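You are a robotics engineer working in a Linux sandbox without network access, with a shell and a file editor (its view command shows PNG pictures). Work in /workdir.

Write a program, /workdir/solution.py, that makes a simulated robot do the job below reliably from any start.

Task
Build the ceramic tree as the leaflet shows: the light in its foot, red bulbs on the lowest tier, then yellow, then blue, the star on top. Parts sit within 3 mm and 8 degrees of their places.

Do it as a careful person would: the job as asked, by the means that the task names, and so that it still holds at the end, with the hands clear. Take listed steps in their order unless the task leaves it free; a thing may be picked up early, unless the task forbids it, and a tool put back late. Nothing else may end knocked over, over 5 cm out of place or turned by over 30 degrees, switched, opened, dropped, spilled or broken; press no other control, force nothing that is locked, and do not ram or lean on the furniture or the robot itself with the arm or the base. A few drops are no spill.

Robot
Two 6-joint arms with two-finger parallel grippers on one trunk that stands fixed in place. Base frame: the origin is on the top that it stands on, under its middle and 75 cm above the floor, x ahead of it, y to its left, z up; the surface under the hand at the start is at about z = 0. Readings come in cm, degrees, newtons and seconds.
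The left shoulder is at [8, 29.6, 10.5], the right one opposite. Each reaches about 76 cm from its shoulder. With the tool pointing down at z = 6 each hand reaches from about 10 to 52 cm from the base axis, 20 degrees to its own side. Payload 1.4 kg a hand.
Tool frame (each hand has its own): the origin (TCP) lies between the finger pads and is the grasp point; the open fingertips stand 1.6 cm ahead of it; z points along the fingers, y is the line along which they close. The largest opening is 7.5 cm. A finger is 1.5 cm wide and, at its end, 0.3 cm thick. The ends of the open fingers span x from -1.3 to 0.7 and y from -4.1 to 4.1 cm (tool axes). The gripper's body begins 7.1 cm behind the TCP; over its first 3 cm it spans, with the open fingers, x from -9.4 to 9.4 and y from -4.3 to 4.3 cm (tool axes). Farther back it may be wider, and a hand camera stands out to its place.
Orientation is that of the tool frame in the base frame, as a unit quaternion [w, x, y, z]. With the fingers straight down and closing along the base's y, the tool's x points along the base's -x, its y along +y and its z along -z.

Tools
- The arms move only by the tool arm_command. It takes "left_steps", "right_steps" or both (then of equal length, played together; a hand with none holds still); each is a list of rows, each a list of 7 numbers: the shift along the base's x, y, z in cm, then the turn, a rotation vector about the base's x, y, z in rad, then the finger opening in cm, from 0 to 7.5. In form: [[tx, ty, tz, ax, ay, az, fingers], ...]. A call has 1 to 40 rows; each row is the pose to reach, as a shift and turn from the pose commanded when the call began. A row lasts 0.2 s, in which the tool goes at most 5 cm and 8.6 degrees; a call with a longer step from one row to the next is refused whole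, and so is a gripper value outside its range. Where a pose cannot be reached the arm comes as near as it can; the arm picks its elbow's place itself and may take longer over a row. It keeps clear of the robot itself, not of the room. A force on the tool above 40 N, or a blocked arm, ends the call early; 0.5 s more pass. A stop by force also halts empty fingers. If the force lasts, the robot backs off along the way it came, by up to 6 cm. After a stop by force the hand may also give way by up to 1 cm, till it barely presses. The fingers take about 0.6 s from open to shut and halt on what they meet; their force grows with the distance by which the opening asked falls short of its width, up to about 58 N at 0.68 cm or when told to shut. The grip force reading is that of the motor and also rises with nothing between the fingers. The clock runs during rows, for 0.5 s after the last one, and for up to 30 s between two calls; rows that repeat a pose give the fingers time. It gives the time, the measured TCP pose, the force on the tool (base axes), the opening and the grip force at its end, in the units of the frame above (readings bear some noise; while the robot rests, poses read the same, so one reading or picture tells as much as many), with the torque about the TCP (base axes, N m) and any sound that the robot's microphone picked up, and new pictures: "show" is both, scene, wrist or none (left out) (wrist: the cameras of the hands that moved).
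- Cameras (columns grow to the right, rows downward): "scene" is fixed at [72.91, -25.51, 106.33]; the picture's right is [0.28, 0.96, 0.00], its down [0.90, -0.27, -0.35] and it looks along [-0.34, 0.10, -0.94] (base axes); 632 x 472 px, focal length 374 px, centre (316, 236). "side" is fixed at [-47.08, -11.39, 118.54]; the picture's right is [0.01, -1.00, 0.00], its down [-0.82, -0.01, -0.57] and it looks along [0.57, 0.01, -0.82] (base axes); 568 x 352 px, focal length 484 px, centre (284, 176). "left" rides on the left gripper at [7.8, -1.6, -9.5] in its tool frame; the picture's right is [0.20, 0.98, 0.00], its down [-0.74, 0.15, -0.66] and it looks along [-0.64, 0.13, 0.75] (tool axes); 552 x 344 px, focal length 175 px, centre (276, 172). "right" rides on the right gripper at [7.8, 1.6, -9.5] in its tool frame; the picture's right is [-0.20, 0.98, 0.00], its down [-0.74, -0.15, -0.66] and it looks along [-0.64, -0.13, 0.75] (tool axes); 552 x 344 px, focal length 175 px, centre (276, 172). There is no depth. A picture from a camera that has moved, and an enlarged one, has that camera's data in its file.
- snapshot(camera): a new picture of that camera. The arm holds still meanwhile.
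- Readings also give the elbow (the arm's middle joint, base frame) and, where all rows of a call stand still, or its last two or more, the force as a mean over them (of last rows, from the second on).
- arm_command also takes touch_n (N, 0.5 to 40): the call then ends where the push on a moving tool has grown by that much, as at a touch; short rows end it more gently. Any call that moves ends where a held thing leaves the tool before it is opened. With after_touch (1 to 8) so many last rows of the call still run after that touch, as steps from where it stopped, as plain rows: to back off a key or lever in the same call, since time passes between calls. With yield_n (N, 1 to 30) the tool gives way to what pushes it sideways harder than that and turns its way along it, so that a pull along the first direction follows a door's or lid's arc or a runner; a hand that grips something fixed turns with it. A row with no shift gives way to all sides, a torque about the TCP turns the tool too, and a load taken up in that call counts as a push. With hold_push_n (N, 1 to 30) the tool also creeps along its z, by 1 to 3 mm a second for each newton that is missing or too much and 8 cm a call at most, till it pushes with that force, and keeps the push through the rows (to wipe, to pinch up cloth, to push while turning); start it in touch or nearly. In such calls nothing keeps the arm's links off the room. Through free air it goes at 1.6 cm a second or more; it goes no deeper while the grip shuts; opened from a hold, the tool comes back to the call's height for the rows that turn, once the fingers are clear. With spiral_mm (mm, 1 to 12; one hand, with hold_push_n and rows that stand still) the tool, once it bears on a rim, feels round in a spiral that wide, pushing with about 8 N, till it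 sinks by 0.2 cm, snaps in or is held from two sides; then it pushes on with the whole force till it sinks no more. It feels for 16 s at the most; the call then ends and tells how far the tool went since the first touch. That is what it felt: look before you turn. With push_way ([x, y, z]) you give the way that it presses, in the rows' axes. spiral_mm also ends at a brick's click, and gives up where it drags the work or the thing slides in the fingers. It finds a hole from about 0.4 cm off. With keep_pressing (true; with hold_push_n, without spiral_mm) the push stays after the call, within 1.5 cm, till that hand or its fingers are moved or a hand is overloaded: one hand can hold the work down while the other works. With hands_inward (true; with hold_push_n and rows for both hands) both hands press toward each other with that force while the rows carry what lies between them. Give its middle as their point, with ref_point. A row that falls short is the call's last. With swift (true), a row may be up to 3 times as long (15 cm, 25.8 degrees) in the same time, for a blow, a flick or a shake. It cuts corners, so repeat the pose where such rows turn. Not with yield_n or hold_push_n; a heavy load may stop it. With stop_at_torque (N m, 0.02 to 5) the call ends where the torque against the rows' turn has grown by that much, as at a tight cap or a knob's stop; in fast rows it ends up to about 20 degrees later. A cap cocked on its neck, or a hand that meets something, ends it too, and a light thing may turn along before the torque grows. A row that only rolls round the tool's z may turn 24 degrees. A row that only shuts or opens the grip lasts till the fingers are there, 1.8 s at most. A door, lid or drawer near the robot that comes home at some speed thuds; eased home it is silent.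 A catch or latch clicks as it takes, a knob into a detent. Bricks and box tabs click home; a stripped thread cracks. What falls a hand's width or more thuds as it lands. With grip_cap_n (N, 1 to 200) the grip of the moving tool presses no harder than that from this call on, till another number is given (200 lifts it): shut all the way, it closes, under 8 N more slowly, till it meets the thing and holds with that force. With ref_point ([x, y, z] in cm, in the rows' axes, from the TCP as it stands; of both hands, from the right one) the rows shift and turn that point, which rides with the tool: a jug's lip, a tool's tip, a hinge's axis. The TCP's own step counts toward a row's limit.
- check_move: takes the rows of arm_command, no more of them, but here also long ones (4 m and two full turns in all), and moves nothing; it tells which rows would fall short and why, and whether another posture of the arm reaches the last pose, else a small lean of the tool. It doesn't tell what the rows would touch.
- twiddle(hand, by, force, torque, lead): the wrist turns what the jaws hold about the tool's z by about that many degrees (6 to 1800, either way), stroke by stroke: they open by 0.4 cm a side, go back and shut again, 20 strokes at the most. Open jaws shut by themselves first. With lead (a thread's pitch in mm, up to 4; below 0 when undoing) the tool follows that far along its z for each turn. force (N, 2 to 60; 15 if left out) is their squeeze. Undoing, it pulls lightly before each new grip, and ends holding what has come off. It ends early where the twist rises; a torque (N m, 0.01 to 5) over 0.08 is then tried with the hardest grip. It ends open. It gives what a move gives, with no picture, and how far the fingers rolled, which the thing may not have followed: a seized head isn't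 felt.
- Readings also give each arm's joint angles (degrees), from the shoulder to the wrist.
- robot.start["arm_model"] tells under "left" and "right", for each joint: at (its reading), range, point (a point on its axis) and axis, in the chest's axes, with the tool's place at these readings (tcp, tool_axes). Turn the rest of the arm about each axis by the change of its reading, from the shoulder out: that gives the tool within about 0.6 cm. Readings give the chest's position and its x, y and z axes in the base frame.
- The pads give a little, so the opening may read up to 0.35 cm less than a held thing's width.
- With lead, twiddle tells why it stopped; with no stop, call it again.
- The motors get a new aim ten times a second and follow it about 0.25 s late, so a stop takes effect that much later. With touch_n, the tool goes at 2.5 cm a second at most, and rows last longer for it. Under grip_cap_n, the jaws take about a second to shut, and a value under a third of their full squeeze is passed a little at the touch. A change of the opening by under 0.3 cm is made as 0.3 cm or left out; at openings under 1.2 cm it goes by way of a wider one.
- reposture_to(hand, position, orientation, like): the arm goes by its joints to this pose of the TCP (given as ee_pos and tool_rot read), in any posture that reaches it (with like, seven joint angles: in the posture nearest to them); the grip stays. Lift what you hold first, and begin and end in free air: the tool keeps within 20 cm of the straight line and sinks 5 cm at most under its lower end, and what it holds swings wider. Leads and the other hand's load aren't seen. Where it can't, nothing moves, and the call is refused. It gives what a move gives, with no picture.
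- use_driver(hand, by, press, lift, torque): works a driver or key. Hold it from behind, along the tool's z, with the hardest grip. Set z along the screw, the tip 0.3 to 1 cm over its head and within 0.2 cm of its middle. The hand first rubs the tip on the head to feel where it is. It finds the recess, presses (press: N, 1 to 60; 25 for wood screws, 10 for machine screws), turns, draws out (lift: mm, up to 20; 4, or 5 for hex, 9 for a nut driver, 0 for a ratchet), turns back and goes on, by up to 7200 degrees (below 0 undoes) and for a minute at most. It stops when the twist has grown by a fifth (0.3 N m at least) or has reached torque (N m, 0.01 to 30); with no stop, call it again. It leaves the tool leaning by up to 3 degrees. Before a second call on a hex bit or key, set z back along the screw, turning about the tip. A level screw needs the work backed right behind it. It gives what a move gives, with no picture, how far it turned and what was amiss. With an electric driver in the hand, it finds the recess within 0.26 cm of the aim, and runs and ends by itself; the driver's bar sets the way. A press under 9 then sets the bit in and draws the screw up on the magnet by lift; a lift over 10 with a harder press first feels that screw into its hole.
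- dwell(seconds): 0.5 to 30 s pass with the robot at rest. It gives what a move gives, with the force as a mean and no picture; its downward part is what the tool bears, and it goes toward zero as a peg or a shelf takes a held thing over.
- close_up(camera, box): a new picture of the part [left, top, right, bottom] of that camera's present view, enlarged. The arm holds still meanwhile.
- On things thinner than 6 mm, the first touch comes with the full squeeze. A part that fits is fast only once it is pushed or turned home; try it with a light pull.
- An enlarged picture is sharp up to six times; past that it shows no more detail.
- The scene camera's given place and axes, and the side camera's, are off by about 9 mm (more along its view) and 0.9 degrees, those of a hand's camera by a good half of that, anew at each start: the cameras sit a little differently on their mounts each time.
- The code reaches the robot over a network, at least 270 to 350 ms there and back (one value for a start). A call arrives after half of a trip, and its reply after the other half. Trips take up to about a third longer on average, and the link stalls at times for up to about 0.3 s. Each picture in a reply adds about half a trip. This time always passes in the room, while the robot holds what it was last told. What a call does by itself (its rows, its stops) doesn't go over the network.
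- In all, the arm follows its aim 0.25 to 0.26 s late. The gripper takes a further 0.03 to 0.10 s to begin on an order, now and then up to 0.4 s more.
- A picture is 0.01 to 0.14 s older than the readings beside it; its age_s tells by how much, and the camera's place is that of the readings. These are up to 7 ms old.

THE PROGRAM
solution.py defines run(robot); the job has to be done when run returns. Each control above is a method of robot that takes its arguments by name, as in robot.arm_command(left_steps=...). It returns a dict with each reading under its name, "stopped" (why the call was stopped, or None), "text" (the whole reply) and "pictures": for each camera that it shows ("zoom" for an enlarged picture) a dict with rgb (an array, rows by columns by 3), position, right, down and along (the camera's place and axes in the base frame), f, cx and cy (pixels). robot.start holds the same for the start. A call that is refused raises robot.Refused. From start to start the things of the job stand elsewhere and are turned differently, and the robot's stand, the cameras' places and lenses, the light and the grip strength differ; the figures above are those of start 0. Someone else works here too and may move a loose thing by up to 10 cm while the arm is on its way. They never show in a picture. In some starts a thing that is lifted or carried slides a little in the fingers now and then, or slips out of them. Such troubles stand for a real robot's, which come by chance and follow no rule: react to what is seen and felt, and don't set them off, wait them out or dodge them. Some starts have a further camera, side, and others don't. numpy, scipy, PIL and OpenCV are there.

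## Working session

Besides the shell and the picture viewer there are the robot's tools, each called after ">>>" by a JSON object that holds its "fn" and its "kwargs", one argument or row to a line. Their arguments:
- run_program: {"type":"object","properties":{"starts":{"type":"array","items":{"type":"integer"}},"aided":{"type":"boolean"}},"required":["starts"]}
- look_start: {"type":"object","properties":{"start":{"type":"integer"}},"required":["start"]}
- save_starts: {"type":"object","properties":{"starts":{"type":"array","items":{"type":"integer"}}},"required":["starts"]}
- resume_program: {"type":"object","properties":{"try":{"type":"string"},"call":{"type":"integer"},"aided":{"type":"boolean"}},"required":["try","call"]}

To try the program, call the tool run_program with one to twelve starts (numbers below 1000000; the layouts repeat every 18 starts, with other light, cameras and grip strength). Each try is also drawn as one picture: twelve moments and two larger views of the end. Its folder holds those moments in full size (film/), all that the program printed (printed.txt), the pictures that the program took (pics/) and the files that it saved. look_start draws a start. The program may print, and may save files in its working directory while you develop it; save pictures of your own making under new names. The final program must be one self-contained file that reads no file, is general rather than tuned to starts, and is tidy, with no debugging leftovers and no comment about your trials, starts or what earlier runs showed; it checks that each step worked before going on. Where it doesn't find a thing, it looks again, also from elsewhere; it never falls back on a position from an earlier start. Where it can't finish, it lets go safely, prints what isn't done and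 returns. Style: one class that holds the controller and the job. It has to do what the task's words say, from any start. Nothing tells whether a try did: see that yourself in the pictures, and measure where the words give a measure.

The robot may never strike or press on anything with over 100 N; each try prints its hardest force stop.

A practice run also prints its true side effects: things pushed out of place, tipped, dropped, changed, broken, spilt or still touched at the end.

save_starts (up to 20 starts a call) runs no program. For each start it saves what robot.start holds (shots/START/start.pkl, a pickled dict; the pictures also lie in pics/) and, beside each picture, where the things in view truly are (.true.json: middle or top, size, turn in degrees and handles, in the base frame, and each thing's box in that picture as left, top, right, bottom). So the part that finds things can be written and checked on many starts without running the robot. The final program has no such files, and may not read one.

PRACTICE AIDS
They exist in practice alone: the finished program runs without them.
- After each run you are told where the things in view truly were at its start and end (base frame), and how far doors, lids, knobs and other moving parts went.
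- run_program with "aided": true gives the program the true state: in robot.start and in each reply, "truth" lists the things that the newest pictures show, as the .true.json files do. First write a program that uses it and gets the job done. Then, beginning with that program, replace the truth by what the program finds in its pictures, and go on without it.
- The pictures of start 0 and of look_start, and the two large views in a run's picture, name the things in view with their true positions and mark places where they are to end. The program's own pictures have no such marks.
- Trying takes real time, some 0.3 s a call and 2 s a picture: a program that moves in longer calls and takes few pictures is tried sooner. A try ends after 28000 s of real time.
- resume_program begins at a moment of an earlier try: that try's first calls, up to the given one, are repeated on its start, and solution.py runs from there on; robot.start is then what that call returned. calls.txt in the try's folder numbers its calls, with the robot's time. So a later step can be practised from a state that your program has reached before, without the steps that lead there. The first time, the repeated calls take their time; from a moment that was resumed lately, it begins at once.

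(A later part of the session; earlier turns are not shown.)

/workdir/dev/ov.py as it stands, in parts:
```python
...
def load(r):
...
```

>>> {"fn": "run_program", "kwargs": {
  "starts": [186,187,188,189,190,191,192,193,194,195,196,197],
  "aided": false
}}

```text
start 186: the program ran to its end; ended at 986 s after 531 calls; force stops 0; side effects: none; picture: runs/088_start186/film.png
truly, at the start (base frame, cm): tree foot middle [53.1, -1.0, 2.8], turned -3.0 degrees; battery light middle [59.9, -12.9, 1.3], turned 119.0 degrees; large tree tier middle [80.0, -9.6, 3.0], turned 14.0 degrees; red peg bulb middle [9.3, -7.4, 1.9], turned 73.0 degrees; red peg bulb middle [31.3, 12.0, 1.9], turned -124.0 degrees; red peg bulb middle [9.8, 15.5, 1.9], turned 26.0 degrees; red peg bulb middle [25.8, 24.5, 1.9], turned -60.0 degrees; medium tree tier middle [69.1, 13.0, 2.8], turned -8.0 degrees; yellow peg bulb middle [31.9, 18.4, 1.9], turned -119.0 degrees; yellow peg bulb middle [65.6, -0.6, 1.9], turned -155.0 degrees; yellow peg bulb middle [29.1, -5.8, 1.9], turned 104.0 degrees; yellow peg bulb middle [16.1, 13.2, 1.9], turned -24.0 degrees; small tree tier middle [28.8, -12.8, 2.6], turned 92.0 degrees; blue peg bulb middle [49.6, -15.5, 1.9], turned -127.0 degrees; blue peg bulb middle [58.2, 8.9, 1.9], turned 84.0 degrees; blue peg bulb middle [26.3, 16.9, 1.9], turned -166.0 degrees
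truly, at the end (base frame, cm): tree foot middle [40.9, -20.1, 2.8], turned -29.0 degrees; battery light middle [40.9, -20.1, 5.7], turned 120.0 degrees; large tree tier middle [40.9, -20.2, 7.0], turned -29.0 degrees; red peg bulb middle [42.8, -27.0, 6.6], turned -18.0 degrees; red peg bulb middle [34.1, -22.1, 6.6], turned -153.0 degrees; red peg bulb middle [47.8, -18.2, 6.6], turned -122.0 degrees; red peg bulb middle [39.0, -13.3, 6.6], turned -89.0 degrees; medium tree tier middle [41.0, -20.1, 11.2], turned -29.0 degrees; yellow peg bulb middle [43.8, -15.1, 11.0], turned -148.0 degrees; yellow peg bulb middle [63.6, 0.1, 0.6], turned -109.0 degrees; yellow peg bulb middle [38.2, -25.2, 11.0], turned 166.0 degrees; yellow peg bulb middle [36.0, -17.4, 11.0], turned -83.0 degrees; small tree tier middle [28.8, -12.8, 2.6], turned 92.0 degrees; blue peg bulb middle [37.1, 3.0, 2.6], turned -96.0 degrees; blue peg bulb middle [58.2, 8.9, 1.9], turned 84.0 degrees; blue peg bulb middle [26.3, 16.9, 1.9], turned -166.0 degrees
Trouble: the foot is not where it was.
Trouble: the right arm was stopped: stopped in row 14 (right hand): the held thing left the tool; the commanded pose is now the measured one.
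Trouble: the left hand has lost sight of its work.
Trouble: the left hand has lost sight of its work.
Trouble: the left hand has lost sight of its work.
Trouble: the left hand has lost sight of its work.
Trouble: the left hand has lost sight of its work.
Trouble: the left hand has lost sight of its work.
Trouble: the left hand has lost sight of its work.
Trouble: the left hand has lost sight of its work.
Trouble: the yellow bulb cannot be gripped that way.
Trouble: the yellow bulb cannot be gripped that way.
Trouble: the left hand has lost sight of its work.
Trouble: the right hand has lost sight of its work.
Trouble: the yellow bulb cannot be gripped that way.
Trouble: the yellow bulb cannot be gripped that way.
Trouble: the left hand has lost sight of its work.
Trouble: the left hand has lost sight of its work.
Trouble: the left hand has lost sight of its work.
Trouble: the left hand has lost sight of its work.
Trouble: the left hand has lost sight of its work.
Trouble: the left hand has lost sight of its work.
Not done: 1 x yellow bulb on the medium tier.
Not done: 1 x small tier on the medium tier.
Not done: 4 x blue bulb on the small tier.
Not done: 1 x tip on the small tier.
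Not done: 1 x star on the tip.

start 187: the program ran to its end; ended at 799 s after 470 calls; force stops 0; side effects: none; picture: runs/088_start187/film.png
truly, at the start (base frame, cm): tree foot middle [40.8, -19.0, 2.8], turned -49.0 degrees; battery light middle [50.9, -36.8, 1.3], turned 24.0 degrees; large tree tier middle [59.1, -46.4, 3.0], turned 136.0 degrees; red peg bulb middle [28.3, -29.9, 1.9], turned -18.0 degrees; red peg bulb middle [43.6, -0.8, 1.9], turned 104.0 degrees; red peg bulb middle [4.7, -7.6, 1.9], turned -27.0 degrees; red peg bulb middle [45.6, -8.9, 1.9], turned 126.0 degrees; medium tree tier middle [58.0, -24.0, 2.8], turned -45.0 degrees; yellow peg bulb middle [38.2, 3.8, 1.9], turned -95.0 degrees; yellow peg bulb middle [14.8, -29.4, 1.9], turned -110.0 degrees; yellow peg bulb middle [32.1, -36.2, 1.9], turned 27.0 degrees; yellow peg bulb middle [34.7, -3.4, 1.9], turned -125.0 degrees; small tree tier middle [16.2, 8.9, 2.6], turned 17.0 degrees; blue peg bulb middle [29.3, -21.9, 1.9], turned 173.0 degrees; blue peg bulb middle [45.4, -29.1, 1.9], turned 76.0 degrees; blue peg bulb middle [24.6, 5.1, 1.9], turned -121.0 degrees
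truly, at the end (base frame, cm): tree foot middle [40.8, -19.0, 2.8], turned -49.0 degrees; battery light middle [40.8, -18.9, 5.7], turned 50.0 degrees; large tree tier middle [40.8, -19.0, 7.0], turned -139.0 degrees; red peg bulb middle [33.7, -18.4, 6.6], turned -53.0 degrees; red peg bulb middle [40.3, -26.1, 6.6], turned 146.0 degrees; red peg bulb middle [47.9, -19.5, 6.6], turned -91.0 degrees; red peg bulb middle [41.3, -11.8, 6.6], turned 166.0 degrees; medium tree tier middle [40.9, -19.0, 11.2], turned -49.0 degrees; yellow peg bulb middle [36.5, -22.7, 11.0], turned -115.0 degrees; yellow peg bulb middle [45.3, -15.2, 11.0], turned 53.0 degrees; yellow peg bulb middle [37.1, -14.6, 11.0], turned -174.0 degrees; small tree tier middle [40.9, -19.0, 15.0], turned -49.0 degrees; blue peg bulb middle [45.4, -19.3, 15.0], turned 164.0 degrees; blue peg bulb middle [40.7, -23.4, 15.0], turned 56.0 degrees; blue peg bulb middle [36.5, -18.6, 15.0], turned -155.0 degrees; blue peg bulb middle [41.2, -14.5, 15.0], turned -84.0 degrees
The tree is built.

start 188: the program ran to its end; ended at 798 s after 468 calls; force stops 0; side effects: none; picture: runs/088_start188/film.png
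truly, at the start (base frame, cm): tree foot middle [37.0, -32.8, 2.8], turned 59.0 degrees; battery light middle [15.2, -19.9, 1.3], turned 155.0 degrees; large tree tier middle [49.4, -50.0, 3.0], turned 62.0 degrees; red peg bulb middle [9.4, -6.3, 1.9], turned 146.0 degrees; red peg bulb middle [31.0, 5.0, 1.9], turned 130.0 degrees; red peg bulb middle [40.6, -8.7, 1.9], turned 105.0 degrees; red peg bulb middle [38.9, 0.1, 1.9], turned 59.0 degrees; medium tree tier middle [64.6, -37.6, 2.8], turned -175.0 degrees; yellow peg bulb middle [50.3, -22.3, 1.9], turned -47.0 degrees; yellow peg bulb middle [15.2, -10.8, 1.9], turned 178.0 degrees; yellow peg bulb middle [50.5, -9.4, 1.9], turned 110.0 degrees; yellow peg bulb middle [28.4, -25.9, 1.9], turned -75.0 degrees; small tree tier middle [10.7, 4.6, 2.6], turned -58.0 degrees; blue peg bulb middle [34.9, -17.7, 1.9], turned -16.0 degrees; blue peg bulb middle [32.1, -1.1, 1.9], turned 24.0 degrees; blue peg bulb middle [42.4, -4.8, 1.9], turned 30.0 degrees
truly, at the end (base frame, cm): tree foot middle [37.0, -32.8, 2.8], turned 59.0 degrees; battery light middle [37.0, -32.9, 5.7], turned 124.0 degrees; large tree tier middle [37.0, -32.8, 7.0], turned 59.0 degrees; red peg bulb middle [35.3, -25.8, 6.6], turned -124.0 degrees; red peg bulb middle [43.9, -31.1, 6.6], turned 113.0 degrees; red peg bulb middle [38.7, -39.7, 6.6], turned 29.0 degrees; red peg bulb middle [30.0, -34.5, 6.6], turned 73.0 degrees; medium tree tier middle [37.1, -32.7, 11.2], turned 148.0 degrees; yellow peg bulb middle [32.2, -29.7, 11.0], turned -49.0 degrees; yellow peg bulb middle [42.0, -35.8, 11.0], turned 101.0 degrees; yellow peg bulb middle [40.1, -27.8, 11.0], turned 140.0 degrees; yellow peg bulb middle [34.1, -37.6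, 11.0], turned 72.0 degrees; small tree tier middle [37.1, -32.7, 15.0], turned 150.0 degrees; blue peg bulb middle [36.0, -28.4, 15.0], turned -47.0 degrees; blue peg bulb middle [41.4, -31.6, 15.0], turned -22.0 degrees; blue peg bulb middle [32.8, -33.8, 15.0], turned 30.0 degrees
The tree is built.

start 189: the program ran to its end; ended at 874 s after 506 calls; force stops 0; side effects: none; picture: runs/088_start189/film.png
truly, at the start (base frame, cm): tree foot middle [36.8, -26.3, 2.8], turned -46.0 degrees; battery light middle [49.5, -36.5, 1.3], turned 110.0 degrees; large tree tier middle [56.4, -45.0, 3.0], turned -41.0 degrees; red peg bulb middle [19.8, -22.8, 1.9], turned -140.0 degrees; red peg bulb middle [20.8, 7.6, 1.9], turned -28.0 degrees; red peg bulb middle [30.4, 6.7, 1.9], turned -86.0 degrees; red peg bulb middle [24.6, -30.1, 1.9], turned -38.0 degrees; medium tree tier middle [58.0, -24.0, 2.8], turned -45.0 degrees; yellow peg bulb middle [30.3, -20.3, 1.9], turned -45.0 degrees; yellow peg bulb middle [50.9, -17.5, 1.9], turned -55.0 degrees; yellow peg bulb middle [9.5, -3.8, 1.9], turned -153.0 degrees; yellow peg bulb middle [23.5, -26.9, 1.9], turned 127.0 degrees; small tree tier middle [17.1, 19.1, 2.6], turned 177.0 degrees; blue peg bulb middle [30.4, -37.5, 1.9], turned -131.0 degrees; blue peg bulb middle [13.1, -1.9, 0.6], turned -139.0 degrees; blue peg bulb middle [45.5, -11.7, 1.9], turned 132.0 degrees
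truly, at the end (base frame, cm): tree foot middle [36.8, -26.3, 2.8], turned -46.0 degrees; battery light middle [36.7, -26.2, 5.7], turned 153.0 degrees; large tree tier middle [36.8, -26.3, 7.0], turned 44.0 degrees; red peg bulb middle [37.0, -19.1, 6.6], turned -36.0 degrees; red peg bulb middle [29.7, -26.2, 6.6], turned -45.0 degrees; red peg bulb middle [44.0, -26.4, 6.6], turned -147.0 degrees; medium tree tier middle [36.9, -26.3, 11.2], turned -46.0 degrees; yellow peg bulb middle [40.9, -30.4, 11.0], turned 74.0 degrees; yellow peg bulb middle [32.8, -30.3, 11.0], turned -11.0 degrees; yellow peg bulb middle [32.9, -22.1, 11.0], turned 117.0 degrees; yellow peg bulb middle [41.0, -22.3, 11.0], turned 172.0 degrees; small tree tier middle [37.0, -26.3, 15.0], turned 133.0 degrees; blue peg bulb middle [37.1, -21.8, 15.0], turned -43.0 degrees; blue peg bulb middle [36.8, -30.7, 15.0], turned 72.0 degrees; blue peg bulb middle [32.5, -26.1, 15.0], turned 131.0 degrees; blue peg bulb middle [41.4, -26.5, 15.0], turned 59.0 degrees
The tree is built.

start 190: the program ran to its end; ended at 914 s after 520 calls; force stops 0; side effects: none; picture: runs/088_start190/film.png
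truly, at the start (base frame, cm): tree foot middle [15.2, -10.2, 2.8], turned 23.0 degrees; battery light middle [29.1, -3.3, 1.3], turned 110.0 degrees; large tree tier middle [44.0, -38.7, 3.0], turned -163.0 degrees; red peg bulb middle [45.5, 15.9, 1.9], turned 130.0 degrees; red peg bulb middle [44.3, 1.3, 1.9], turned 42.0 degrees; red peg bulb middle [38.1, -0.8, 1.9], turned 130.0 degrees; red peg bulb middle [48.8, 12.4, 1.9], turned -137.0 degrees; medium tree tier middle [42.0, -16.9, 2.8], turned -94.0 degrees; yellow peg bulb middle [20.3, 12.7, 1.9], turned -167.0 degrees; yellow peg bulb middle [46.6, 27.0, 0.6], turned -139.0 degrees; yellow peg bulb middle [39.5, 47.4, 1.9], turned 144.0 degrees; small tree tier middle [50.0, 41.3, 2.6], turned -62.0 degrees; blue peg bulb middle [35.3, -5.6, 1.9], turned -70.0 degrees; blue peg bulb middle [45.1, -3.7, 1.9], turned 59.0 degrees; blue peg bulb middle [33.7, 30.5, 1.9], turned -2.0 degrees; blue peg bulb middle [46.1, 21.3, 1.9], turned 31.0 degrees
truly, at the end (base frame, cm): tree foot middle [24.0, -12.2, 2.8], turned 30.0 degrees; battery light middle [24.0, -12.1, 5.7], turned 96.0 degrees; large tree tier middle [24.0, -12.2, 7.0], turned -150.0 degrees; red peg bulb middle [22.2, -19.1, 6.6], turned 103.0 degrees; red peg bulb middle [30.9, -14.0, 6.6], turned 164.0 degrees; medium tree tier middle [24.0, -12.2, 11.2], turned -58.0 degrees; yellow peg bulb middle [19.1, -15.2, 11.0], turned -179.0 degrees; yellow peg bulb middle [27.1, -17.1, 11.0], turned 15.0 degrees; yellow peg bulb middle [21.0, -7.3, 11.0], turned 55.0 degrees; yellow peg bulb middle [29.0, -9.2, 11.0], turned -117.0 degrees; small tree tier middle [24.1, -12.2, 15.0], turned -149.0 degrees; blue peg bulb middle [23.0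, -16.6, 15.0], turned 37.0 degrees; blue peg bulb middle [25.1, -7.9, 15.0], turned 31.0 degrees; blue peg bulb middle [28.4, -13.3, 15.0], turned -135.0 degrees; blue peg bulb middle [19.8, -11.2, 15.0], turned 62.0 degrees; tree tip middle [24.0, -12.2, 18.6], turned -59.0 degrees
The tree is built.

start 191: the program ran to its end; ended at 813 s after 490 calls; force stops 0; side effects: none; picture: runs/088_start191/film.png
truly, at the start (base frame, cm): tree foot middle [39.4, -21.0, 2.8], turned -44.0 degrees; battery light middle [50.9, -18.3, 1.3], turned 126.0 degrees; large tree tier middle [57.3, -49.7, 3.0], turned -55.0 degrees; red peg bulb middle [22.3, -20.3, 1.9], turned -162.0 degrees; red peg bulb middle [44.3, -11.3, 1.9], turned 123.0 degrees; red peg bulb middle [30.6, -27.5, 1.9], turned 172.0 degrees; red peg bulb middle [26.7, -38.6, 1.9], turned 120.0 degrees; medium tree tier middle [58.0, -27.4, 2.8], turned -44.0 degrees; yellow peg bulb middle [32.0, 7.7, 1.9], turned 66.0 degrees; yellow peg bulb middle [23.6, 15.8, 1.9], turned -140.0 degrees; yellow peg bulb middle [47.8, -41.6, 1.9], turned 105.0 degrees; yellow peg bulb middle [26.4, 1.8, 1.9], turned 21.0 degrees; small tree tier middle [12.9, 6.8, 2.6], turned -70.0 degrees; blue peg bulb middle [1.5, -8.4, 1.9], turned -85.0 degrees; blue peg bulb middle [28.2, 18.4, 1.9], turned -45.0 degrees; blue peg bulb middle [32.7, 13.3, 1.9], turned 0.0 degrees
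truly, at the end (base frame, cm): tree foot middle [39.4, -21.0, 2.8], turned -44.0 degrees; battery light middle [39.4, -21.0, 5.7], turned 127.0 degrees; large tree tier middle [39.5, -21.0, 7.0], turned -44.0 degrees; red peg bulb middle [39.4, -13.8, 6.6], turned -70.0 degrees; red peg bulb middle [46.6, -20.9, 6.6], turned 79.0 degrees; red peg bulb middle [39.6, -28.1, 6.6], turned 143.0 degrees; red peg bulb middle [32.3, -21.1, 6.6], turned 151.0 degrees; medium tree tier middle [39.5, -20.9, 11.2], turned 45.0 degrees; yellow peg bulb middle [35.4, -16.9, 11.0], turned 24.0 degrees; yellow peg bulb middle [43.5, -16.9, 11.0], turned -170.0 degrees; yellow peg bulb middle [35.4, -25.0, 11.0], turned 105.0 degrees; yellow peg bulb middle [43.6, -25.0, 11.0], turned 38.0 degrees; small tree tier middle [39.5, -20.9, 15.0], turned -135.0 degrees; blue peg bulb middle [44.0, -20.9, 15.0], turned -99.0 degrees; blue peg bulb middle [39.5, -25.4, 15.0], turned 152.0 degrees; blue peg bulb middle [39.5, -16.4, 15.0], turned -31.0 degrees
The tree is built.

start 192: the program ran to its end; ended at 788 s after 435 calls; force stops 0; side effects: none; picture: runs/088_start192/film.png
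truly, at the start (base frame, cm): tree foot middle [37.7, -2.2, 2.8], turned -97.0 degrees; battery light middle [40.7, -35.6, 1.3], turned -92.0 degrees; large tree tier middle [23.8, -37.6, 3.0], turned 54.0 degrees; red peg bulb middle [20.3, -5.7, 1.9], turned 82.0 degrees; red peg bulb middle [18.4, 0.9, 1.9], turned 91.0 degrees; red peg bulb middle [11.5, -3.4, 1.9], turned 87.0 degrees; red peg bulb middle [11.0, -10.9, 1.9], turned 54.0 degrees; medium tree tier middle [43.9, -18.8, 2.8], turned -89.0 degrees; yellow peg bulb middle [23.3, 29.1, 1.9], turned -152.0 degrees; yellow peg bulb middle [14.9, 2.9, 1.9], turned 62.0 degrees; yellow peg bulb middle [40.5, 17.2, 1.9], turned -52.0 degrees; yellow peg bulb middle [48.3, 22.3, 1.9], turned 114.0 degrees; small tree tier middle [24.4, 40.6, 2.6], turned -54.0 degrees; blue peg bulb middle [24.9, 20.9, 1.9], turned -159.0 degrees; blue peg bulb middle [23.7, -11.8, 1.9], turned 168.0 degrees; blue peg bulb middle [41.6, 40.3, 1.9], turned 21.0 degrees
truly, at the end (base frame, cm): tree foot middle [37.7, -2.2, 2.8], turned -97.0 degrees; battery light middle [37.6, -2.2, 5.7], turned -97.0 degrees; large tree tier middle [37.6, -2.2, 7.0], turned 85.0 degrees; red peg bulb middle [33.1, 3.3, 6.6], turned 48.0 degrees; red peg bulb middle [32.1, -6.8, 6.6], turned 145.0 degrees; red peg bulb middle [42.2, -7.8, 6.6], turned 81.0 degrees; red peg bulb middle [43.2, 2.4, 6.6], turned 6.0 degrees; medium tree tier middle [37.6, -2.2, 11.2], turned -96.0 degrees; yellow peg bulb middle [43.4, -2.8, 11.0], turned -142.0 degrees; yellow peg bulb middle [37.0, -7.9, 11.0], turned 72.0 degrees; yellow peg bulb middle [38.3, 3.6, 11.0], turned -132.0 degrees; yellow peg bulb middle [32.0, -1.6, 11.0], turned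 79.0 degrees; small tree tier middle [37.6, -2.2, 15.0], turned -7.0 degrees; blue peg bulb middle [40.4, -5.7, 15.0], turned -117.0 degrees; blue peg bulb middle [34.1, -4.9, 15.0], turned -137.0 degrees; blue peg bulb middle [41.1, 0.6, 15.0], turned -79.0 degrees
The tree is built.

start 193: the program ran to its end; ended at 1033 s after 594 calls; force stops 0; side effects: none; picture: runs/088_start193/film.png
truly, at the start (base frame, cm): tree foot middle [31.5, -3.0, 2.8], turned -90.0 degrees; battery light middle [41.9, -2.4, 1.3], turned -151.0 degrees; large tree tier middle [32.9, -35.8, 3.0], turned -80.0 degrees; red peg bulb middle [11.6, 20.0, 1.9], turned -134.0 degrees; red peg bulb middle [44.5, 17.3, 1.9], turned 68.0 degrees; red peg bulb middle [19.1, -4.2, 1.9], turned -114.0 degrees; red peg bulb middle [47.1, 24.7, 1.9], turned -115.0 degrees; medium tree tier middle [33.7, -19.4, 2.8], turned -86.0 degrees; yellow peg bulb middle [45.7, 29.8, 1.9], turned -154.0 degrees; yellow peg bulb middle [47.7, -3.3, 1.9], turned 120.0 degrees; yellow peg bulb middle [50.0, -12.9, 1.9], turned -86.0 degrees; yellow peg bulb middle [46.6, 21.2, 1.9], turned 145.0 degrees; small tree tier middle [25.1, 44.7, 2.6], turned 64.0 degrees; blue peg bulb middle [25.3, 32.0, 1.9], turned 152.0 degrees; blue peg bulb middle [44.2, 13.3, 1.9], turned 47.0 degrees; blue peg bulb middle [35.3, 28.0, 0.6], turned 0.0 degrees
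truly, at the end (base frame, cm): tree foot middle [31.5, -3.0, 2.8], turned -90.0 degrees; battery light middle [31.5, -2.9, 5.7], turned -91.0 degrees; large tree tier middle [31.5, -3.0, 7.0], turned 0.0 degrees; red peg bulb middle [36.6, -8.0, 6.6], turned -74.0 degrees; red peg bulb middle [26.4, 2.0, 6.6], turned 37.0 degrees; red peg bulb middle [26.5, -8.0, 6.6], turned -159.0 degrees; red peg bulb middle [36.5, 2.2, 6.6], turned 169.0 degrees; medium tree tier middle [31.5, -2.9, 11.2], turned 1.0 degrees; yellow peg bulb middle [31.4, 2.9, 11.0], turned 101.0 degrees; yellow peg bulb middle [25.7, -3.0, 11.0], turned 76.0 degrees; yellow peg bulb middle [31.6, -8.7, 11.0], turned -69.0 degrees; yellow peg bulb middle [37.2, -2.8, 11.0], turned 86.0 degrees; small tree tier middle [31.4, -2.9, 15.0], turned 1.0 degrees; blue peg bulb middle [34.6, -5.9, 15.0], turned -145.0 degrees; blue peg bulb middle [28.2, 0.2, 15.0], turned 3.0 degrees; blue peg bulb middle [28.4, -6.1, 15.0], turned -41.0 degrees
Trouble: the left hand has lost sight of its work.
Trouble: the left hand has lost sight of its work.
Trouble: the left hand has lost sight of its work.
Trouble: the left hand has lost sight of its work.
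Trouble: the left hand has lost sight of its work.
Trouble: the left hand has lost sight of its work.
Trouble: the left hand has lost sight of its work.
Trouble: the left hand has lost sight of its work.
Trouble: the left hand has lost sight of its work.
Trouble: the left hand has lost sight of its work.
Trouble: the left hand has lost sight of its work.
The tree is built.

start 194: the program ran to its end; ended at 778 s after 459 calls; force stops 0; side effects: none; picture: runs/088_start194/film.png
truly, at the start (base frame, cm): tree foot middle [36.0, -25.9, 2.8], turned -46.0 degrees; battery light middle [26.1, -37.2, 1.3], turned -176.0 degrees; large tree tier middle [50.9, -52.7, 3.0], turned -72.0 degrees; red peg bulb middle [18.8, -15.7, 1.9], turned 113.0 degrees; red peg bulb middle [26.5, 3.3, 1.9], turned 44.0 degrees; red peg bulb middle [22.6, 5.0, 1.9], turned -72.0 degrees; red peg bulb middle [37.9, 1.8, 1.9], turned 127.0 degrees; medium tree tier middle [56.8, -24.0, 2.8], turned -42.0 degrees; yellow peg bulb middle [39.4, -14.6, 1.9], turned -139.0 degrees; yellow peg bulb middle [7.2, -3.0, 1.9], turned 27.0 degrees; yellow peg bulb middle [43.0, -42.2, 1.9], turned 129.0 degrees; yellow peg bulb middle [20.2, -23.1, 1.9], turned -59.0 degrees; small tree tier middle [17.3, 9.7, 2.6], turned -38.0 degrees; blue peg bulb middle [45.7, -29.7, 1.9], turned 150.0 degrees; blue peg bulb middle [33.0, 10.3, 1.9], turned -116.0 degrees; blue peg bulb middle [11.8, 0.1, 1.9], turned -163.0 degrees
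truly, at the end (base frame, cm): tree foot middle [36.0, -25.9, 2.8], turned -46.0 degrees; battery light middle [36.1, -25.8, 5.7], turned -131.0 degrees; large tree tier middle [36.1, -25.8, 7.0], turned -46.0 degrees; red peg bulb middle [35.9, -33.0, 6.6], turned -53.0 degrees; red peg bulb middle [43.2, -26.0, 6.6], turned -16.0 degrees; red peg bulb middle [28.9, -25.7, 6.6], turned -132.0 degrees; red peg bulb middle [36.2, -18.7, 6.6], turned -175.0 degrees; medium tree tier middle [36.1, -25.8, 11.2], turned 44.0 degrees; yellow peg bulb middle [32.1, -21.6, 11.0], turned 160.0 degrees; yellow peg bulb middle [32.0, -29.8, 11.0], turned 131.0 degrees; yellow peg bulb middle [40.2, -21.8, 11.0], turned -14.0 degrees; small tree tier middle [36.1, -25.8, 15.0], turned -46.0 degrees; blue peg bulb middle [36.1, -21.4, 15.0], turned 16.0 degrees; blue peg bulb middle [40.5, -25.8, 15.0], turned 61.0 degrees; tree tip middle [36.0, -25.8, 18.6], turned -46.0 degrees; gold star middle [36.0, -25.9, 22.6], turned 45.0 degrees
Trouble: the right arm was stopped: stopped in row 8 (right hand): the held thing left the tool; the commanded pose is now the measured one.
The tree is built.

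start 195: the program ran to its end; ended at 821 s after 498 calls; force stops 0; side effects: none; picture: runs/088_start195/film.png
truly, at the start (base frame, cm): tree foot middle [39.6, -21.0, 2.8], turned 140.0 degrees; battery light middle [44.8, -35.3, 1.3], turned 143.0 degrees; large tree tier middle [65.4, -38.5, 3.0], turned 136.0 degrees; red peg bulb middle [24.3, 7.5, 1.9], turned 128.0 degrees; red peg bulb middle [7.1, -13.6, 1.9], turned -29.0 degrees; red peg bulb middle [24.3, -24.8, 1.9], turned 162.0 degrees; red peg bulb middle [44.1, -9.1, 1.9], turned -52.0 degrees; medium tree tier middle [58.0, -24.0, 2.8], turned -45.0 degrees; yellow peg bulb middle [37.1, 2.8, 1.9], turned -132.0 degrees; yellow peg bulb middle [48.5, -29.7, 1.9], turned 178.0 degrees; yellow peg bulb middle [29.2, 2.2, 1.9], turned 165.0 degrees; yellow peg bulb middle [6.1, -8.0, 1.9], turned -112.0 degrees; small tree tier middle [8.4, 8.2, 2.6], turned 20.0 degrees; blue peg bulb middle [51.6, -14.8, 1.9], turned -19.0 degrees; blue peg bulb middle [17.3, -16.9, 1.9], turned -52.0 degrees; blue peg bulb middle [39.5, 12.4, 1.9], turned -6.0 degrees
truly, at the end (base frame, cm): tree foot middle [39.6, -21.0, 2.8], turned 140.0 degrees; battery light middle [39.6, -21.0, 5.7], turned 133.0 degrees; large tree tier middle [39.6, -21.0, 7.0], turned 140.0 degrees; red peg bulb middle [32.4, -21.6, 6.6], turned 88.0 degrees; red peg bulb middle [46.7, -20.4, 6.6], turned -10.0 degrees; red peg bulb middle [40.2, -28.2, 6.6], turned 17.0 degrees; red peg bulb middle [39.0, -13.9, 6.6], turned -4.0 degrees; medium tree tier middle [39.6, -21.1, 11.2], turned -41.0 degrees; yellow peg bulb middle [35.9, -25.5, 11.0], turned -142.0 degrees; yellow peg bulb middle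 [43.3, -16.7, 11.0], turned 153.0 degrees; yellow peg bulb middle [35.2, -17.3, 11.0], turned 96.0 degrees; yellow peg bulb middle [44.0, -24.8, 11.0], turned 133.0 degrees; small tree tier middle [39.6, -21.0, 15.0], turned -41.0 degrees; blue peg bulb middle [39.3, -16.5, 15.0], turned 45.0 degrees; blue peg bulb middle [44.0, -20.7, 15.0], turned -20.0 degrees; blue peg bulb middle [39.9, -25.4, 15.0], turned 7.0 degrees
The tree is built.

start 196: the program ran to its end; ended at 728 s after 435 calls; force stops 0; side effects: none; picture: runs/088_start196/film.png
truly, at the start (base frame, cm): tree foot middle [38.5, -22.3, 2.8], turned -45.0 degrees; battery light middle [46.1, -29.1, 1.3], turned -148.0 degrees; large tree tier middle [46.0, -49.0, 3.0], turned 70.0 degrees; red peg bulb middle [37.9, -2.8, 1.9], turned 34.0 degrees; red peg bulb middle [33.0, -36.0, 1.9], turned -71.0 degrees; red peg bulb middle [33.2, -29.9, 1.9], turned -128.0 degrees; red peg bulb middle [51.7, -32.1, 1.9], turned -30.0 degrees; medium tree tier middle [63.9, -38.2, 2.8], turned -110.0 degrees; yellow peg bulb middle [27.9, 12.1, 1.9], turned -141.0 degrees; yellow peg bulb middle [9.8, 4.7, 1.9], turned 149.0 degrees; yellow peg bulb middle [53.8, -27.8, 1.9], turned -155.0 degrees; yellow peg bulb middle [42.1, -8.9, 1.9], turned 140.0 degrees; small tree tier middle [2.7, 15.1, 2.6], turned -67.0 degrees; blue peg bulb middle [59.5, -24.3, 1.9], turned -5.0 degrees; blue peg bulb middle [22.4, -36.7, 1.9], turned 172.0 degrees; blue peg bulb middle [32.7, 1.9, 1.9], turned -14.0 degrees
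truly, at the end (base frame, cm): tree foot middle [38.5, -22.3, 2.8], turned -45.0 degrees; battery light middle [38.6, -22.3, 5.7], turned -103.0 degrees; large tree tier middle [38.5, -22.3, 7.0], turned 136.0 degrees; red peg bulb middle [31.4, -22.4, 6.6], turned -84.0 degrees; red peg bulb middle [38.7, -29.4, 6.6], turned -126.0 degrees; red peg bulb middle [38.4, -15.1, 6.6], turned 31.0 degrees; medium tree tier middle [38.5, -22.3, 11.2], turned -45.0 degrees; yellow peg bulb middle [34.4, -18.2, 11.0], turned 145.0 degrees; yellow peg bulb middle [42.7, -26.3, 11.0], turned 29.0 degrees; yellow peg bulb middle [42.5, -18.2, 11.0], turned -170.0 degrees; yellow peg bulb middle [34.5, -26.3, 11.0], turned 156.0 degrees; small tree tier middle [38.5, -22.2, 15.0], turned -134.0 degrees; blue peg bulb middle [38.6, -26.7, 15.0], turned 24.0 degrees; blue peg bulb middle [43.0, -22.2, 15.0], turned 83.0 degrees; blue peg bulb middle [34.1, -22.3, 15.0], turned -43.0 degrees; blue peg bulb middle [38.5, -17.8, 15.0], turned 30.0 degrees
The tree is built.

start 197: the program ran to its end; ended at 864 s after 494 calls; force stops 0; side effects: none; picture: runs/088_start197/film.png
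truly, at the start (base frame, cm): tree foot middle [38.5, -22.3, 2.8], turned -45.0 degrees; battery light middle [41.2, -37.3, 1.3], turned -84.0 degrees; large tree tier middle [68.5, -46.3, 3.0], turned 112.0 degrees; red peg bulb middle [23.2, -30.4, 1.9], turned -26.0 degrees; red peg bulb middle [53.1, -15.9, 1.9], turned 173.0 degrees; red peg bulb middle [42.9, -9.1, 1.9], turned -56.0 degrees; red peg bulb middle [22.1, -16.4, 1.9], turned -49.0 degrees; medium tree tier middle [54.9, -31.5, 2.8], turned -56.0 degrees; yellow peg bulb middle [4.0, 8.0, 1.9], turned 19.0 degrees; yellow peg bulb middle [48.7, -13.2, 1.9], turned -63.0 degrees; yellow peg bulb middle [44.6, -13.1, 1.9], turned 131.0 degrees; yellow peg bulb middle [28.4, -27.9, 1.9], turned -158.0 degrees; small tree tier middle [25.5, 13.5, 2.6], turned -66.0 degrees; blue peg bulb middle [42.7, -3.6, 1.9], turned -138.0 degrees; blue peg bulb middle [38.7, -2.5, 1.9], turned 101.0 degrees; blue peg bulb middle [23.5, -24.1, 1.9], turned 13.0 degrees
truly, at the end (base frame, cm): tree foot middle [38.5, -22.3, 2.8], turned -45.0 degrees; battery light middle [38.5, -22.2, 5.7], turned -54.0 degrees; large tree tier middle [38.6, -22.3, 7.0], turned 46.0 degrees; red peg bulb middle [31.4, -22.4, 6.6], turned 5.0 degrees; red peg bulb middle [38.4, -15.2, 6.6], turned -127.0 degrees; red peg bulb middle [45.7, -22.1, 6.6], turned -55.0 degrees; red peg bulb middle [38.7, -29.4, 6.6], turned -168.0 degrees; medium tree tier middle [38.5, -22.3, 11.2], turned 45.0 degrees; yellow peg bulb middle [42.6, -26.3, 11.0], turned -146.0 degrees; yellow peg bulb middle [34.4, -26.4, 11.0], turned -18.0 degrees; yellow peg bulb middle [42.5, -18.2, 11.0], turned 56.0 degrees; yellow peg bulb middle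 [34.4, -18.2, 11.0], turned 66.0 degrees; small tree tier middle [38.5, -22.2, 15.0], turned -46.0 degrees; blue peg bulb middle [38.5, -17.8, 15.0], turned -95.0 degrees; blue peg bulb middle [34.0, -22.2, 15.0], turned 54.0 degrees; blue peg bulb middle [38.4, -26.7, 15.0], turned 79.0 degrees
The tree is built.
```

View /workdir/runs/088_start186/film.png

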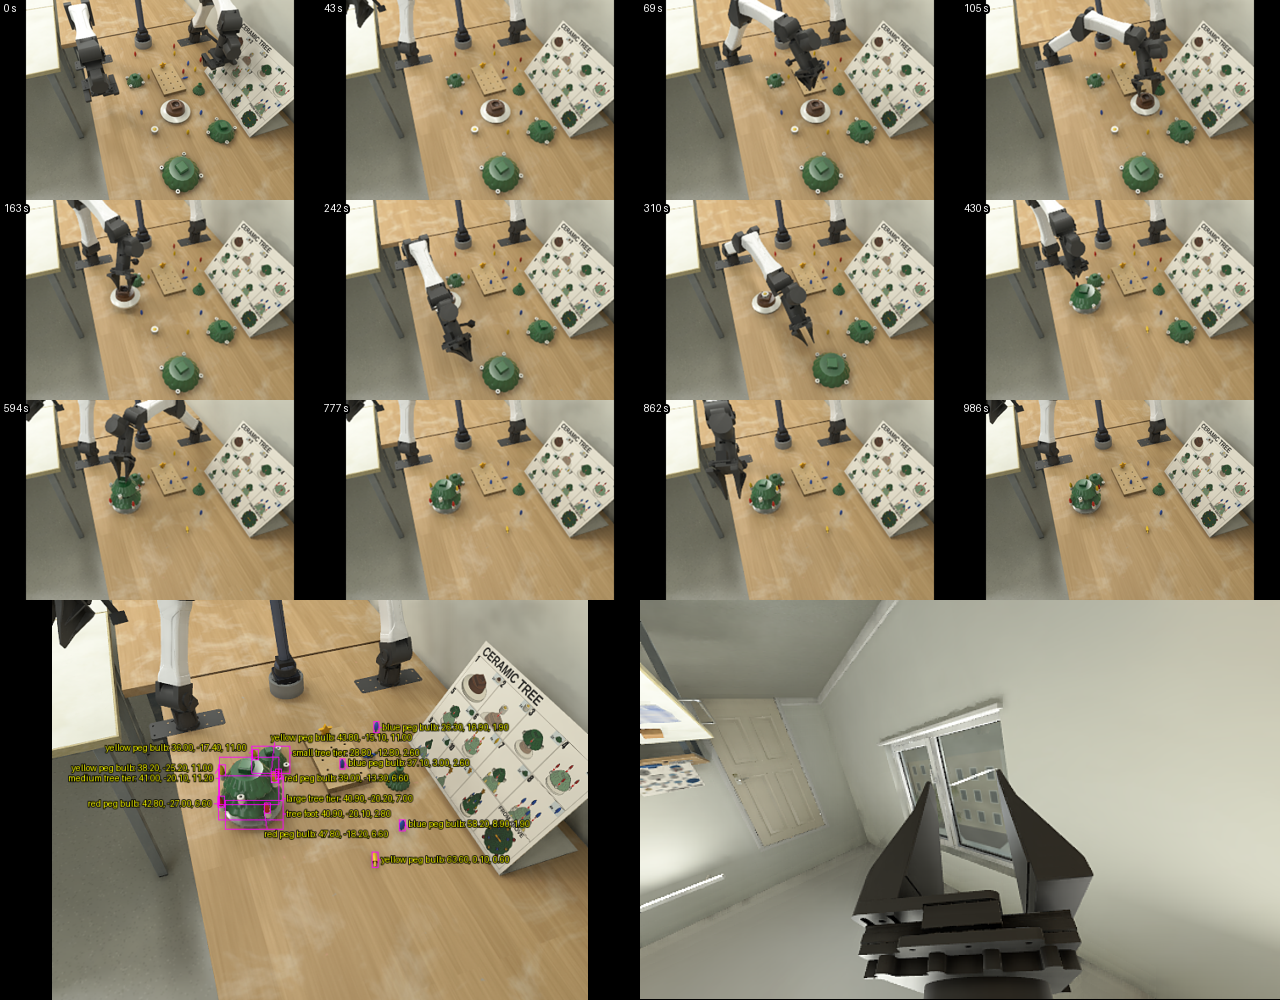

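```bash
cd /workdir; ls runs/088_start186 runs/088_start186/film; ls runs/088_start186/pics | wc -l; ls runs/088_start186/pics | tail -8; sed -n 1,6p runs/088_start186/calls.txt | cut -c1-200; cat dev/ov.py
```

```text
runs/088_start186:
calls.txt
film
film.png
pics
printed.txt
solution.py

runs/088_start186/film:
00_0s.png
01_43s.png
02_69s.png
03_105s.png
04_163s.png
05_242s.png
06_310s.png
07_430s.png
08_594s.png
09_777s.png
10_862s.png
11_986s.png
476
576_zoom.json
576_zoom.png
579_left.json
579_left.png
581_zoom.json
581_zoom.png
583_left.json
583_left.png
1 3.8 s arm_command
2 7.7 s arm_command
3 8.1 s close_up
4 9.1 s close_up
5 10.0 s close_up
6 10.8 s close_up
"""overlay: ov.py run cols width n..."""
import sys; sys.path.insert(0,'/workdir/dev'); sys.path.insert(0,'/workdir')
from tree import *
import pickle,glob,json,os
from mont import mont
def rundir(r):
    r,_,s=str(r).partition(':'); return glob.glob('/workdir/runs/%03d_start%s'%(int(r),s or '*'))[0]
def load(r):
    d=rundir(r); R=pickle.load(open(d+'/recs.pkl','rb')); files=sorted(glob.glob(d+'/pics/*.png'),key=lambda f:(int(os.path.basename(f).split('_')[0]),f))
    files=[f for f in files if not os.path.basename(f).startswith('000')]
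    k=len(files)-1
    for rec in R[::-1]:
        j=k
        while j>=0:
            m=json.load(open(files[j][:-3]+'json')) if os.path.exists(files[j][:-3]+'json') else None
            if m is None or (abs(m['f']-rec['pic']['f'])<0.6 and abs(m['cx']-rec['pic']['cx'])<0.6 and np.allclose(m['position'],rec['pic']['position'],atol=0.011)): break
            j-=1
        if j>=0: rec['file']=files[j]; k=j-1
    return {rec['n']:rec for rec in R}
def picture(rec): return dict(rec['pic'],rgb=cv2.imread(rec['file'])[...,::-1].copy())
def draw(rec,S=2,plain=False):
    p=picture(rec); im=cv2.resize(p['rgb'][...,::-1],None,fx=S,fy=S,interpolation=cv2.INTER_CUBIC)
    for kind,slot,pose,ok,share,*_ in ([] if plain else rec['fits']):
        solids=MODELS[kind].solids if kind!='hand' else fingers(rec['arms'][rec['cam']=='right'][2])+GRIPPER
        for u in outline(p,pose,solids,[]).pixels: cv2.circle(im,tuple(int(v) for v in (u*S-.5)*16),16,(255,255,0) if ok else (255,0,255),-1,cv2.LINE_AA,4)
    cv2.putText(im,str(rec['n']),(4,26),0,1,(255,255,255),2); return im
if __name__=='__main__':
    R=load(sys.argv[1]); mont([draw(R[abs(int(n))],plain=int(n)<0) for n in sys.argv[4:]],'/workdir/tmp/m.png',int(sys.argv[2]),int(sys.argv[3]))
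```

```bash
cd /workdir; cat mont.py; python3 - <<'E'
import glob,json,os,numpy as np
for s in (186,193):
    fs=sorted(glob.glob(f'runs/088_start{s}/pics/*.json'),key=lambda f:int(os.path.basename(f).split('_')[0]))
    out=[]
    for f in fs:
        m=json.load(open(f)); n=os.path.basename(f)[:-5]
        out.append((n,np.round(m['position']).astype(int).tolist(),int(m['f'])))
    print(s,len(out))
    if s==186: print(' '.join(f'{n}{p}'.replace(' ','') for n,p,f in out[-135:-60]))
E
cat runs/088_start193/printed.txt | head -3
```

```text
import sys,cv2,numpy as np,glob
def mont(fs,out,cols=3,w=None,label=True):
    ims=[]
    for f in fs:
        i=cv2.imread(f) if isinstance(f,str) else f
        if w: i=cv2.resize(i,(w,int(i.shape[0]*w/i.shape[1])),interpolation=cv2.INTER_AREA if w<i.shape[1] else cv2.INTER_CUBIC)
        i=i.copy()
        if label and isinstance(f,str): cv2.putText(i,f.split('/')[-1][:-4],(3,14),0,0.5,(255,0,255),1)
        ims.append(i)
    W=max(i.shape[1] for i in ims)
    rows=[]
    for j in range(0,len(ims),cols):
        r=ims[j:j+cols]; H=max(i.shape[0] for i in r)
        o=np.zeros((H,W*cols,3),np.uint8)
        for k,i in enumerate(r): o[:i.shape[0],k*W:k*W+i.shape[1]]=i
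        rows.append(o)
    cv2.imwrite(out,np.vstack(rows))
if __name__=='__main__':
    mont(sys.argv[3:],'tmp/m.png',int(sys.argv[1]),int(sys.argv[2]) or None)
186 238
246_right[22,7,16] 248_zoom[22,7,12] 250_zoom[22,7,13] 252_zoom[22,7,10] 255_zoom[22,7,10] 258_zoom[22,7,16] 260_zoom[23,-23,19] 262_zoom[24,-23,16] 267_zoom[24,-23,19] 269_right[0,-7,19] 271_zoom[0,-7,15] 273_zoom[0,-6,13] 275_zoom[0,-7,13] 278_zoom[0,-6,19] 281_zoom[42,-19,22] 283_zoom[42,-19,19] 285_zoom[42,-19,19] 289_zoom[42,-19,21] 292_right[20,15,13] 294_zoom[20,14,8] 297_zoom[20,14,8] 299_zoom[20,15,6] 301_zoom[20,15,7] 303_zoom[20,14,6] 305_zoom[20,15,7] 307_zoom[20,14,6] 309_zoom[20,15,7] 312_zoom[20,15,13] 315_zoom[29,-20,16] 317_zoom[29,-20,12] 321_zoom[29,-20,15] 323_right[10,4,11] 325_zoom[10,4,7] 327_zoom[10,4,5] 330_zoom[10,4,10] 334_zoom[40,-8,15] 336_zoom[40,-8,10] 340_zoom[40,-8,13] 343_left[56,12,12] 345_zoom[56,12,6] 347_zoom[56,12,8] 350_zoom[56,12,7] 352_zoom[56,12,6] 355_zoom[56,12,13] 357_zoom[20,-3,20] 358_left[20,-3,20] 360_zoom[28,-17,20] 362_zoom[28,-17,16] 364_zoom[28,-17,17] 367_zoom[28,-17,17] 372_zoom[28,-17,19] 374_left[50,1,9] 376_zoom[50,1,6] 378_zoom[50,1,7] 380_zoom[50,1,5] 382_zoom[50,1,4] 385_left[50,1,9] 388_zoom[50,1,5] 391_left[50,1,9] 393_zoom[50,1,5] 396_left[50,1,8] 398_left[50,1,8] 400_zoom[50,1,6] 402_zoom[50,1,4] 407_right[18,-3,16] 409_zoom[19,-3,13] 411_zoom[19,-3,10] 413_zoom[18,-3,10] 416_zoom[18,-3,16] 418_zoom[32,-33,24] 420_zoom[32,-33,21] 424_zoom[32,-33,23] 426_right[5,11,17] 429_zoom[5,11,12] 431_zoom[6,11,13]
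193 285
Trouble: the left hand has lost sight of its work.
Trouble: the left hand has lost sight of its work.
Trouble: the left hand has lost sight of its work.
```

```bash
cd /workdir; python3 - <<'E'
import glob,json,os,numpy as np
for s in (186,193):
    fs=sorted(glob.glob(f'runs/088_start{s}/pics/*.json'),key=lambda f:int(os.path.basename(f).split('_')[0]))
    out=[]
    for f in fs:
        m=json.load(open(f)); n=os.path.basename(f)[:-5]
        out.append((n,np.round(m['position']).astype(int).tolist(),int(m['f'])))
    if s==186: print(' '.join(f'{n}{p}'.replace(' ','') for n,p,f in out[-60:]))
    else: print(' '.join(f'{n}{p}'.replace(' ','') for n,p,f in out[-140:-25]))
E
P=runs/088_start186/pics; python3 mont.py 4 400 $P/374_left.png $P/376_zoom.png $P/378_zoom.png $P/380_zoom.png $P/382_zoom.png $P/385_left.png $P/388_zoom.png $P/391_left.png $P/393_zoom.png $P/396_left.png $P/400_zoom.png $P/402_zoom.png
```

```text
433_zoom[6,11,11] 435_zoom[5,11,11] 438_zoom[6,11,16] 440_zoom[28,-10,25] 442_zoom[28,-10,21] 444_zoom[28,-10,21] 448_zoom[28,-10,23] 450_right[22,13,14] 453_zoom[22,13,9] 455_zoom[22,13,10] 457_zoom[22,12,8] 459_zoom[22,13,8] 461_zoom[22,13,8] 463_zoom[22,13,8] 466_zoom[22,13,14] 468_zoom[32,-16,21] 470_zoom[32,-16,18] 474_zoom[32,-16,20] 478_left[50,2,10] 480_zoom[50,2,5] 483_left[50,2,9] 485_left[50,2,10] 487_zoom[50,2,4] 490_left[50,2,11] 492_zoom[50,2,4] 495_left[50,2,9] 497_zoom[50,2,4] 499_left[50,2,9] 502_left[51,1,7] 506_right[52,-2,7] 510_left[52,3,10] 512_zoom[50,1,3] 518_right[51,2,10] 520_right[51,2,10] 522_right[51,2,7] 524_zoom[51,2,6] 526_zoom[51,3,6] 528_zoom[51,3,5] 530_zoom[51,3,6] 532_zoom[51,3,4] 534_right[51,3,5] 537_zoom[110,-27,82] 539_left[52,1,8] 541_left[52,1,8] 546_right[52,-2,7] 550_left[51,1,10] 552_zoom[50,2,4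] 555_left[50,2,10] 557_left[50,2,10] 559_zoom[50,2,4] 561_left[50,1,9] 563_left[50,2,8] 565_zoom[50,2,5] 568_left[50,2,10] 571_zoom[50,2,4] 574_left[50,2,9] 576_zoom[50,2,4] 579_left[50,2,10] 581_zoom[50,2,4] 583_left[50,2,8]
303_zoom[11,19,22] 305_zoom[11,19,19] 307_zoom[11,19,16] 311_left[11,19,22] 312_zoom[11,19,22] 314_zoom[11,19,19] 316_zoom[11,19,16] 319_left[11,19,22] 320_zoom[11,19,22] 322_zoom[11,19,19] 324_zoom[11,19,16] 327_zoom[11,19,22] 330_zoom[38,-9,25] 332_zoom[38,-9,22] 334_zoom[38,-9,21] 336_zoom[38,-9,22] 338_zoom[38,-9,22] 340_zoom[38,-9,22] 344_zoom[38,-9,24] 348_right[22,-18,17] 350_zoom[22,-18,13] 352_zoom[22,-18,12] 354_zoom[22,-18,12] 357_zoom[22,-18,17] 359_zoom[14,-13,26] 361_zoom[30,-13,26] 364_zoom[30,-13,22] 366_zoom[30,-13,23] 370_zoom[30,-13,24] 372_right[43,-21,15] 374_zoom[43,-21,11] 376_zoom[44,-21,9] 378_zoom[43,-21,8] 381_zoom[43,-21,9] 384_zoom[43,-21,15] 386_zoom[27,-18,23] 388_zoom[27,-18,20] 390_zoom[27,-18,19] 394_zoom[28,-18,22] 398_left[37,23,15] 400_zoom[37,23,11] 402_zoom[37,23,9] 405_zoom[37,23,15] 407_zoom[28,14,23] 409_zoom[28,14,19] 413_zoom[28,14,22] 417_right[41,-11,15] 419_zoom[41,-11,11] 421_zoom[41,-11,11] 423_zoom[41,-11,11] 425_zoom[41,-11,9] 427_zoom[41,-11,9] 430_zoom[41,-11,15] 432_zoom[14,-4,23] 434_zoom[14,-4,20] 437_zoom[14,-4,20] 439_zoom[14,-3,20] 441_zoom[14,-4,20] 445_zoom[14,-4,22] 448_left[37,18,15] 450_zoom[37,18,11] 452_zoom[36,18,9] 455_zoom[37,18,14] 458_zoom[29,5,24] 460_zoom[29,5,19] 462_zoom[29,5,20] 466_zoom[30,5,22] 468_left[14,48,14] 470_zoom[14,48,10] 472_zoom[14,48,8] 475_zoom[14,48,14] 479_zoom[21,11,26] 481_zoom[31,10,27] 483_zoom[31,10,23] 485_zoom[31,10,23] 487_zoom[31,10,23] 491_zoom[31,10,24] 493_left[35,40,13] 495_zoom[34,40,8] 497_zoom[35,40,7] 499_zoom[35,40,7] 502_zoom[35,40,13] 506_zoom[39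,7,32] 508_zoom[39,7,29] 510_zoom[39,7,29] 514_zoom[38,8,31] 517_left[34,13,16] 519_zoom[34,13,11] 521_zoom[33,13,9] 524_zoom[34,13,15] 526_zoom[20,8,28] 529_zoom[20,8,23] 531_zoom[21,8,24] 533_zoom[21,8,24] 537_zoom[21,8,26] 539_left[25,43,13] 541_zoom[25,43,9] 543_zoom[25,43,7] 546_zoom[25,43,13] 548_zoom[19,0,26] 550_zoom[19,0,22] 552_zoom[19,0,22] 557_zoom[19,0,25] 559_left[19,42,11] 561_zoom[18,42,8] 563_zoom[19,42,8] 565_zoom[19,42,6] 568_zoom[19,42,12] 570_zoom[23,-6,24] 572_zoom[23,-6,20] 574_zoom[23,-6,20] 576_zoom[23,-6,20] 580_zoom[23,-6,23] 585_right[11,-1,15] 587_zoom[11,-1,10]
```

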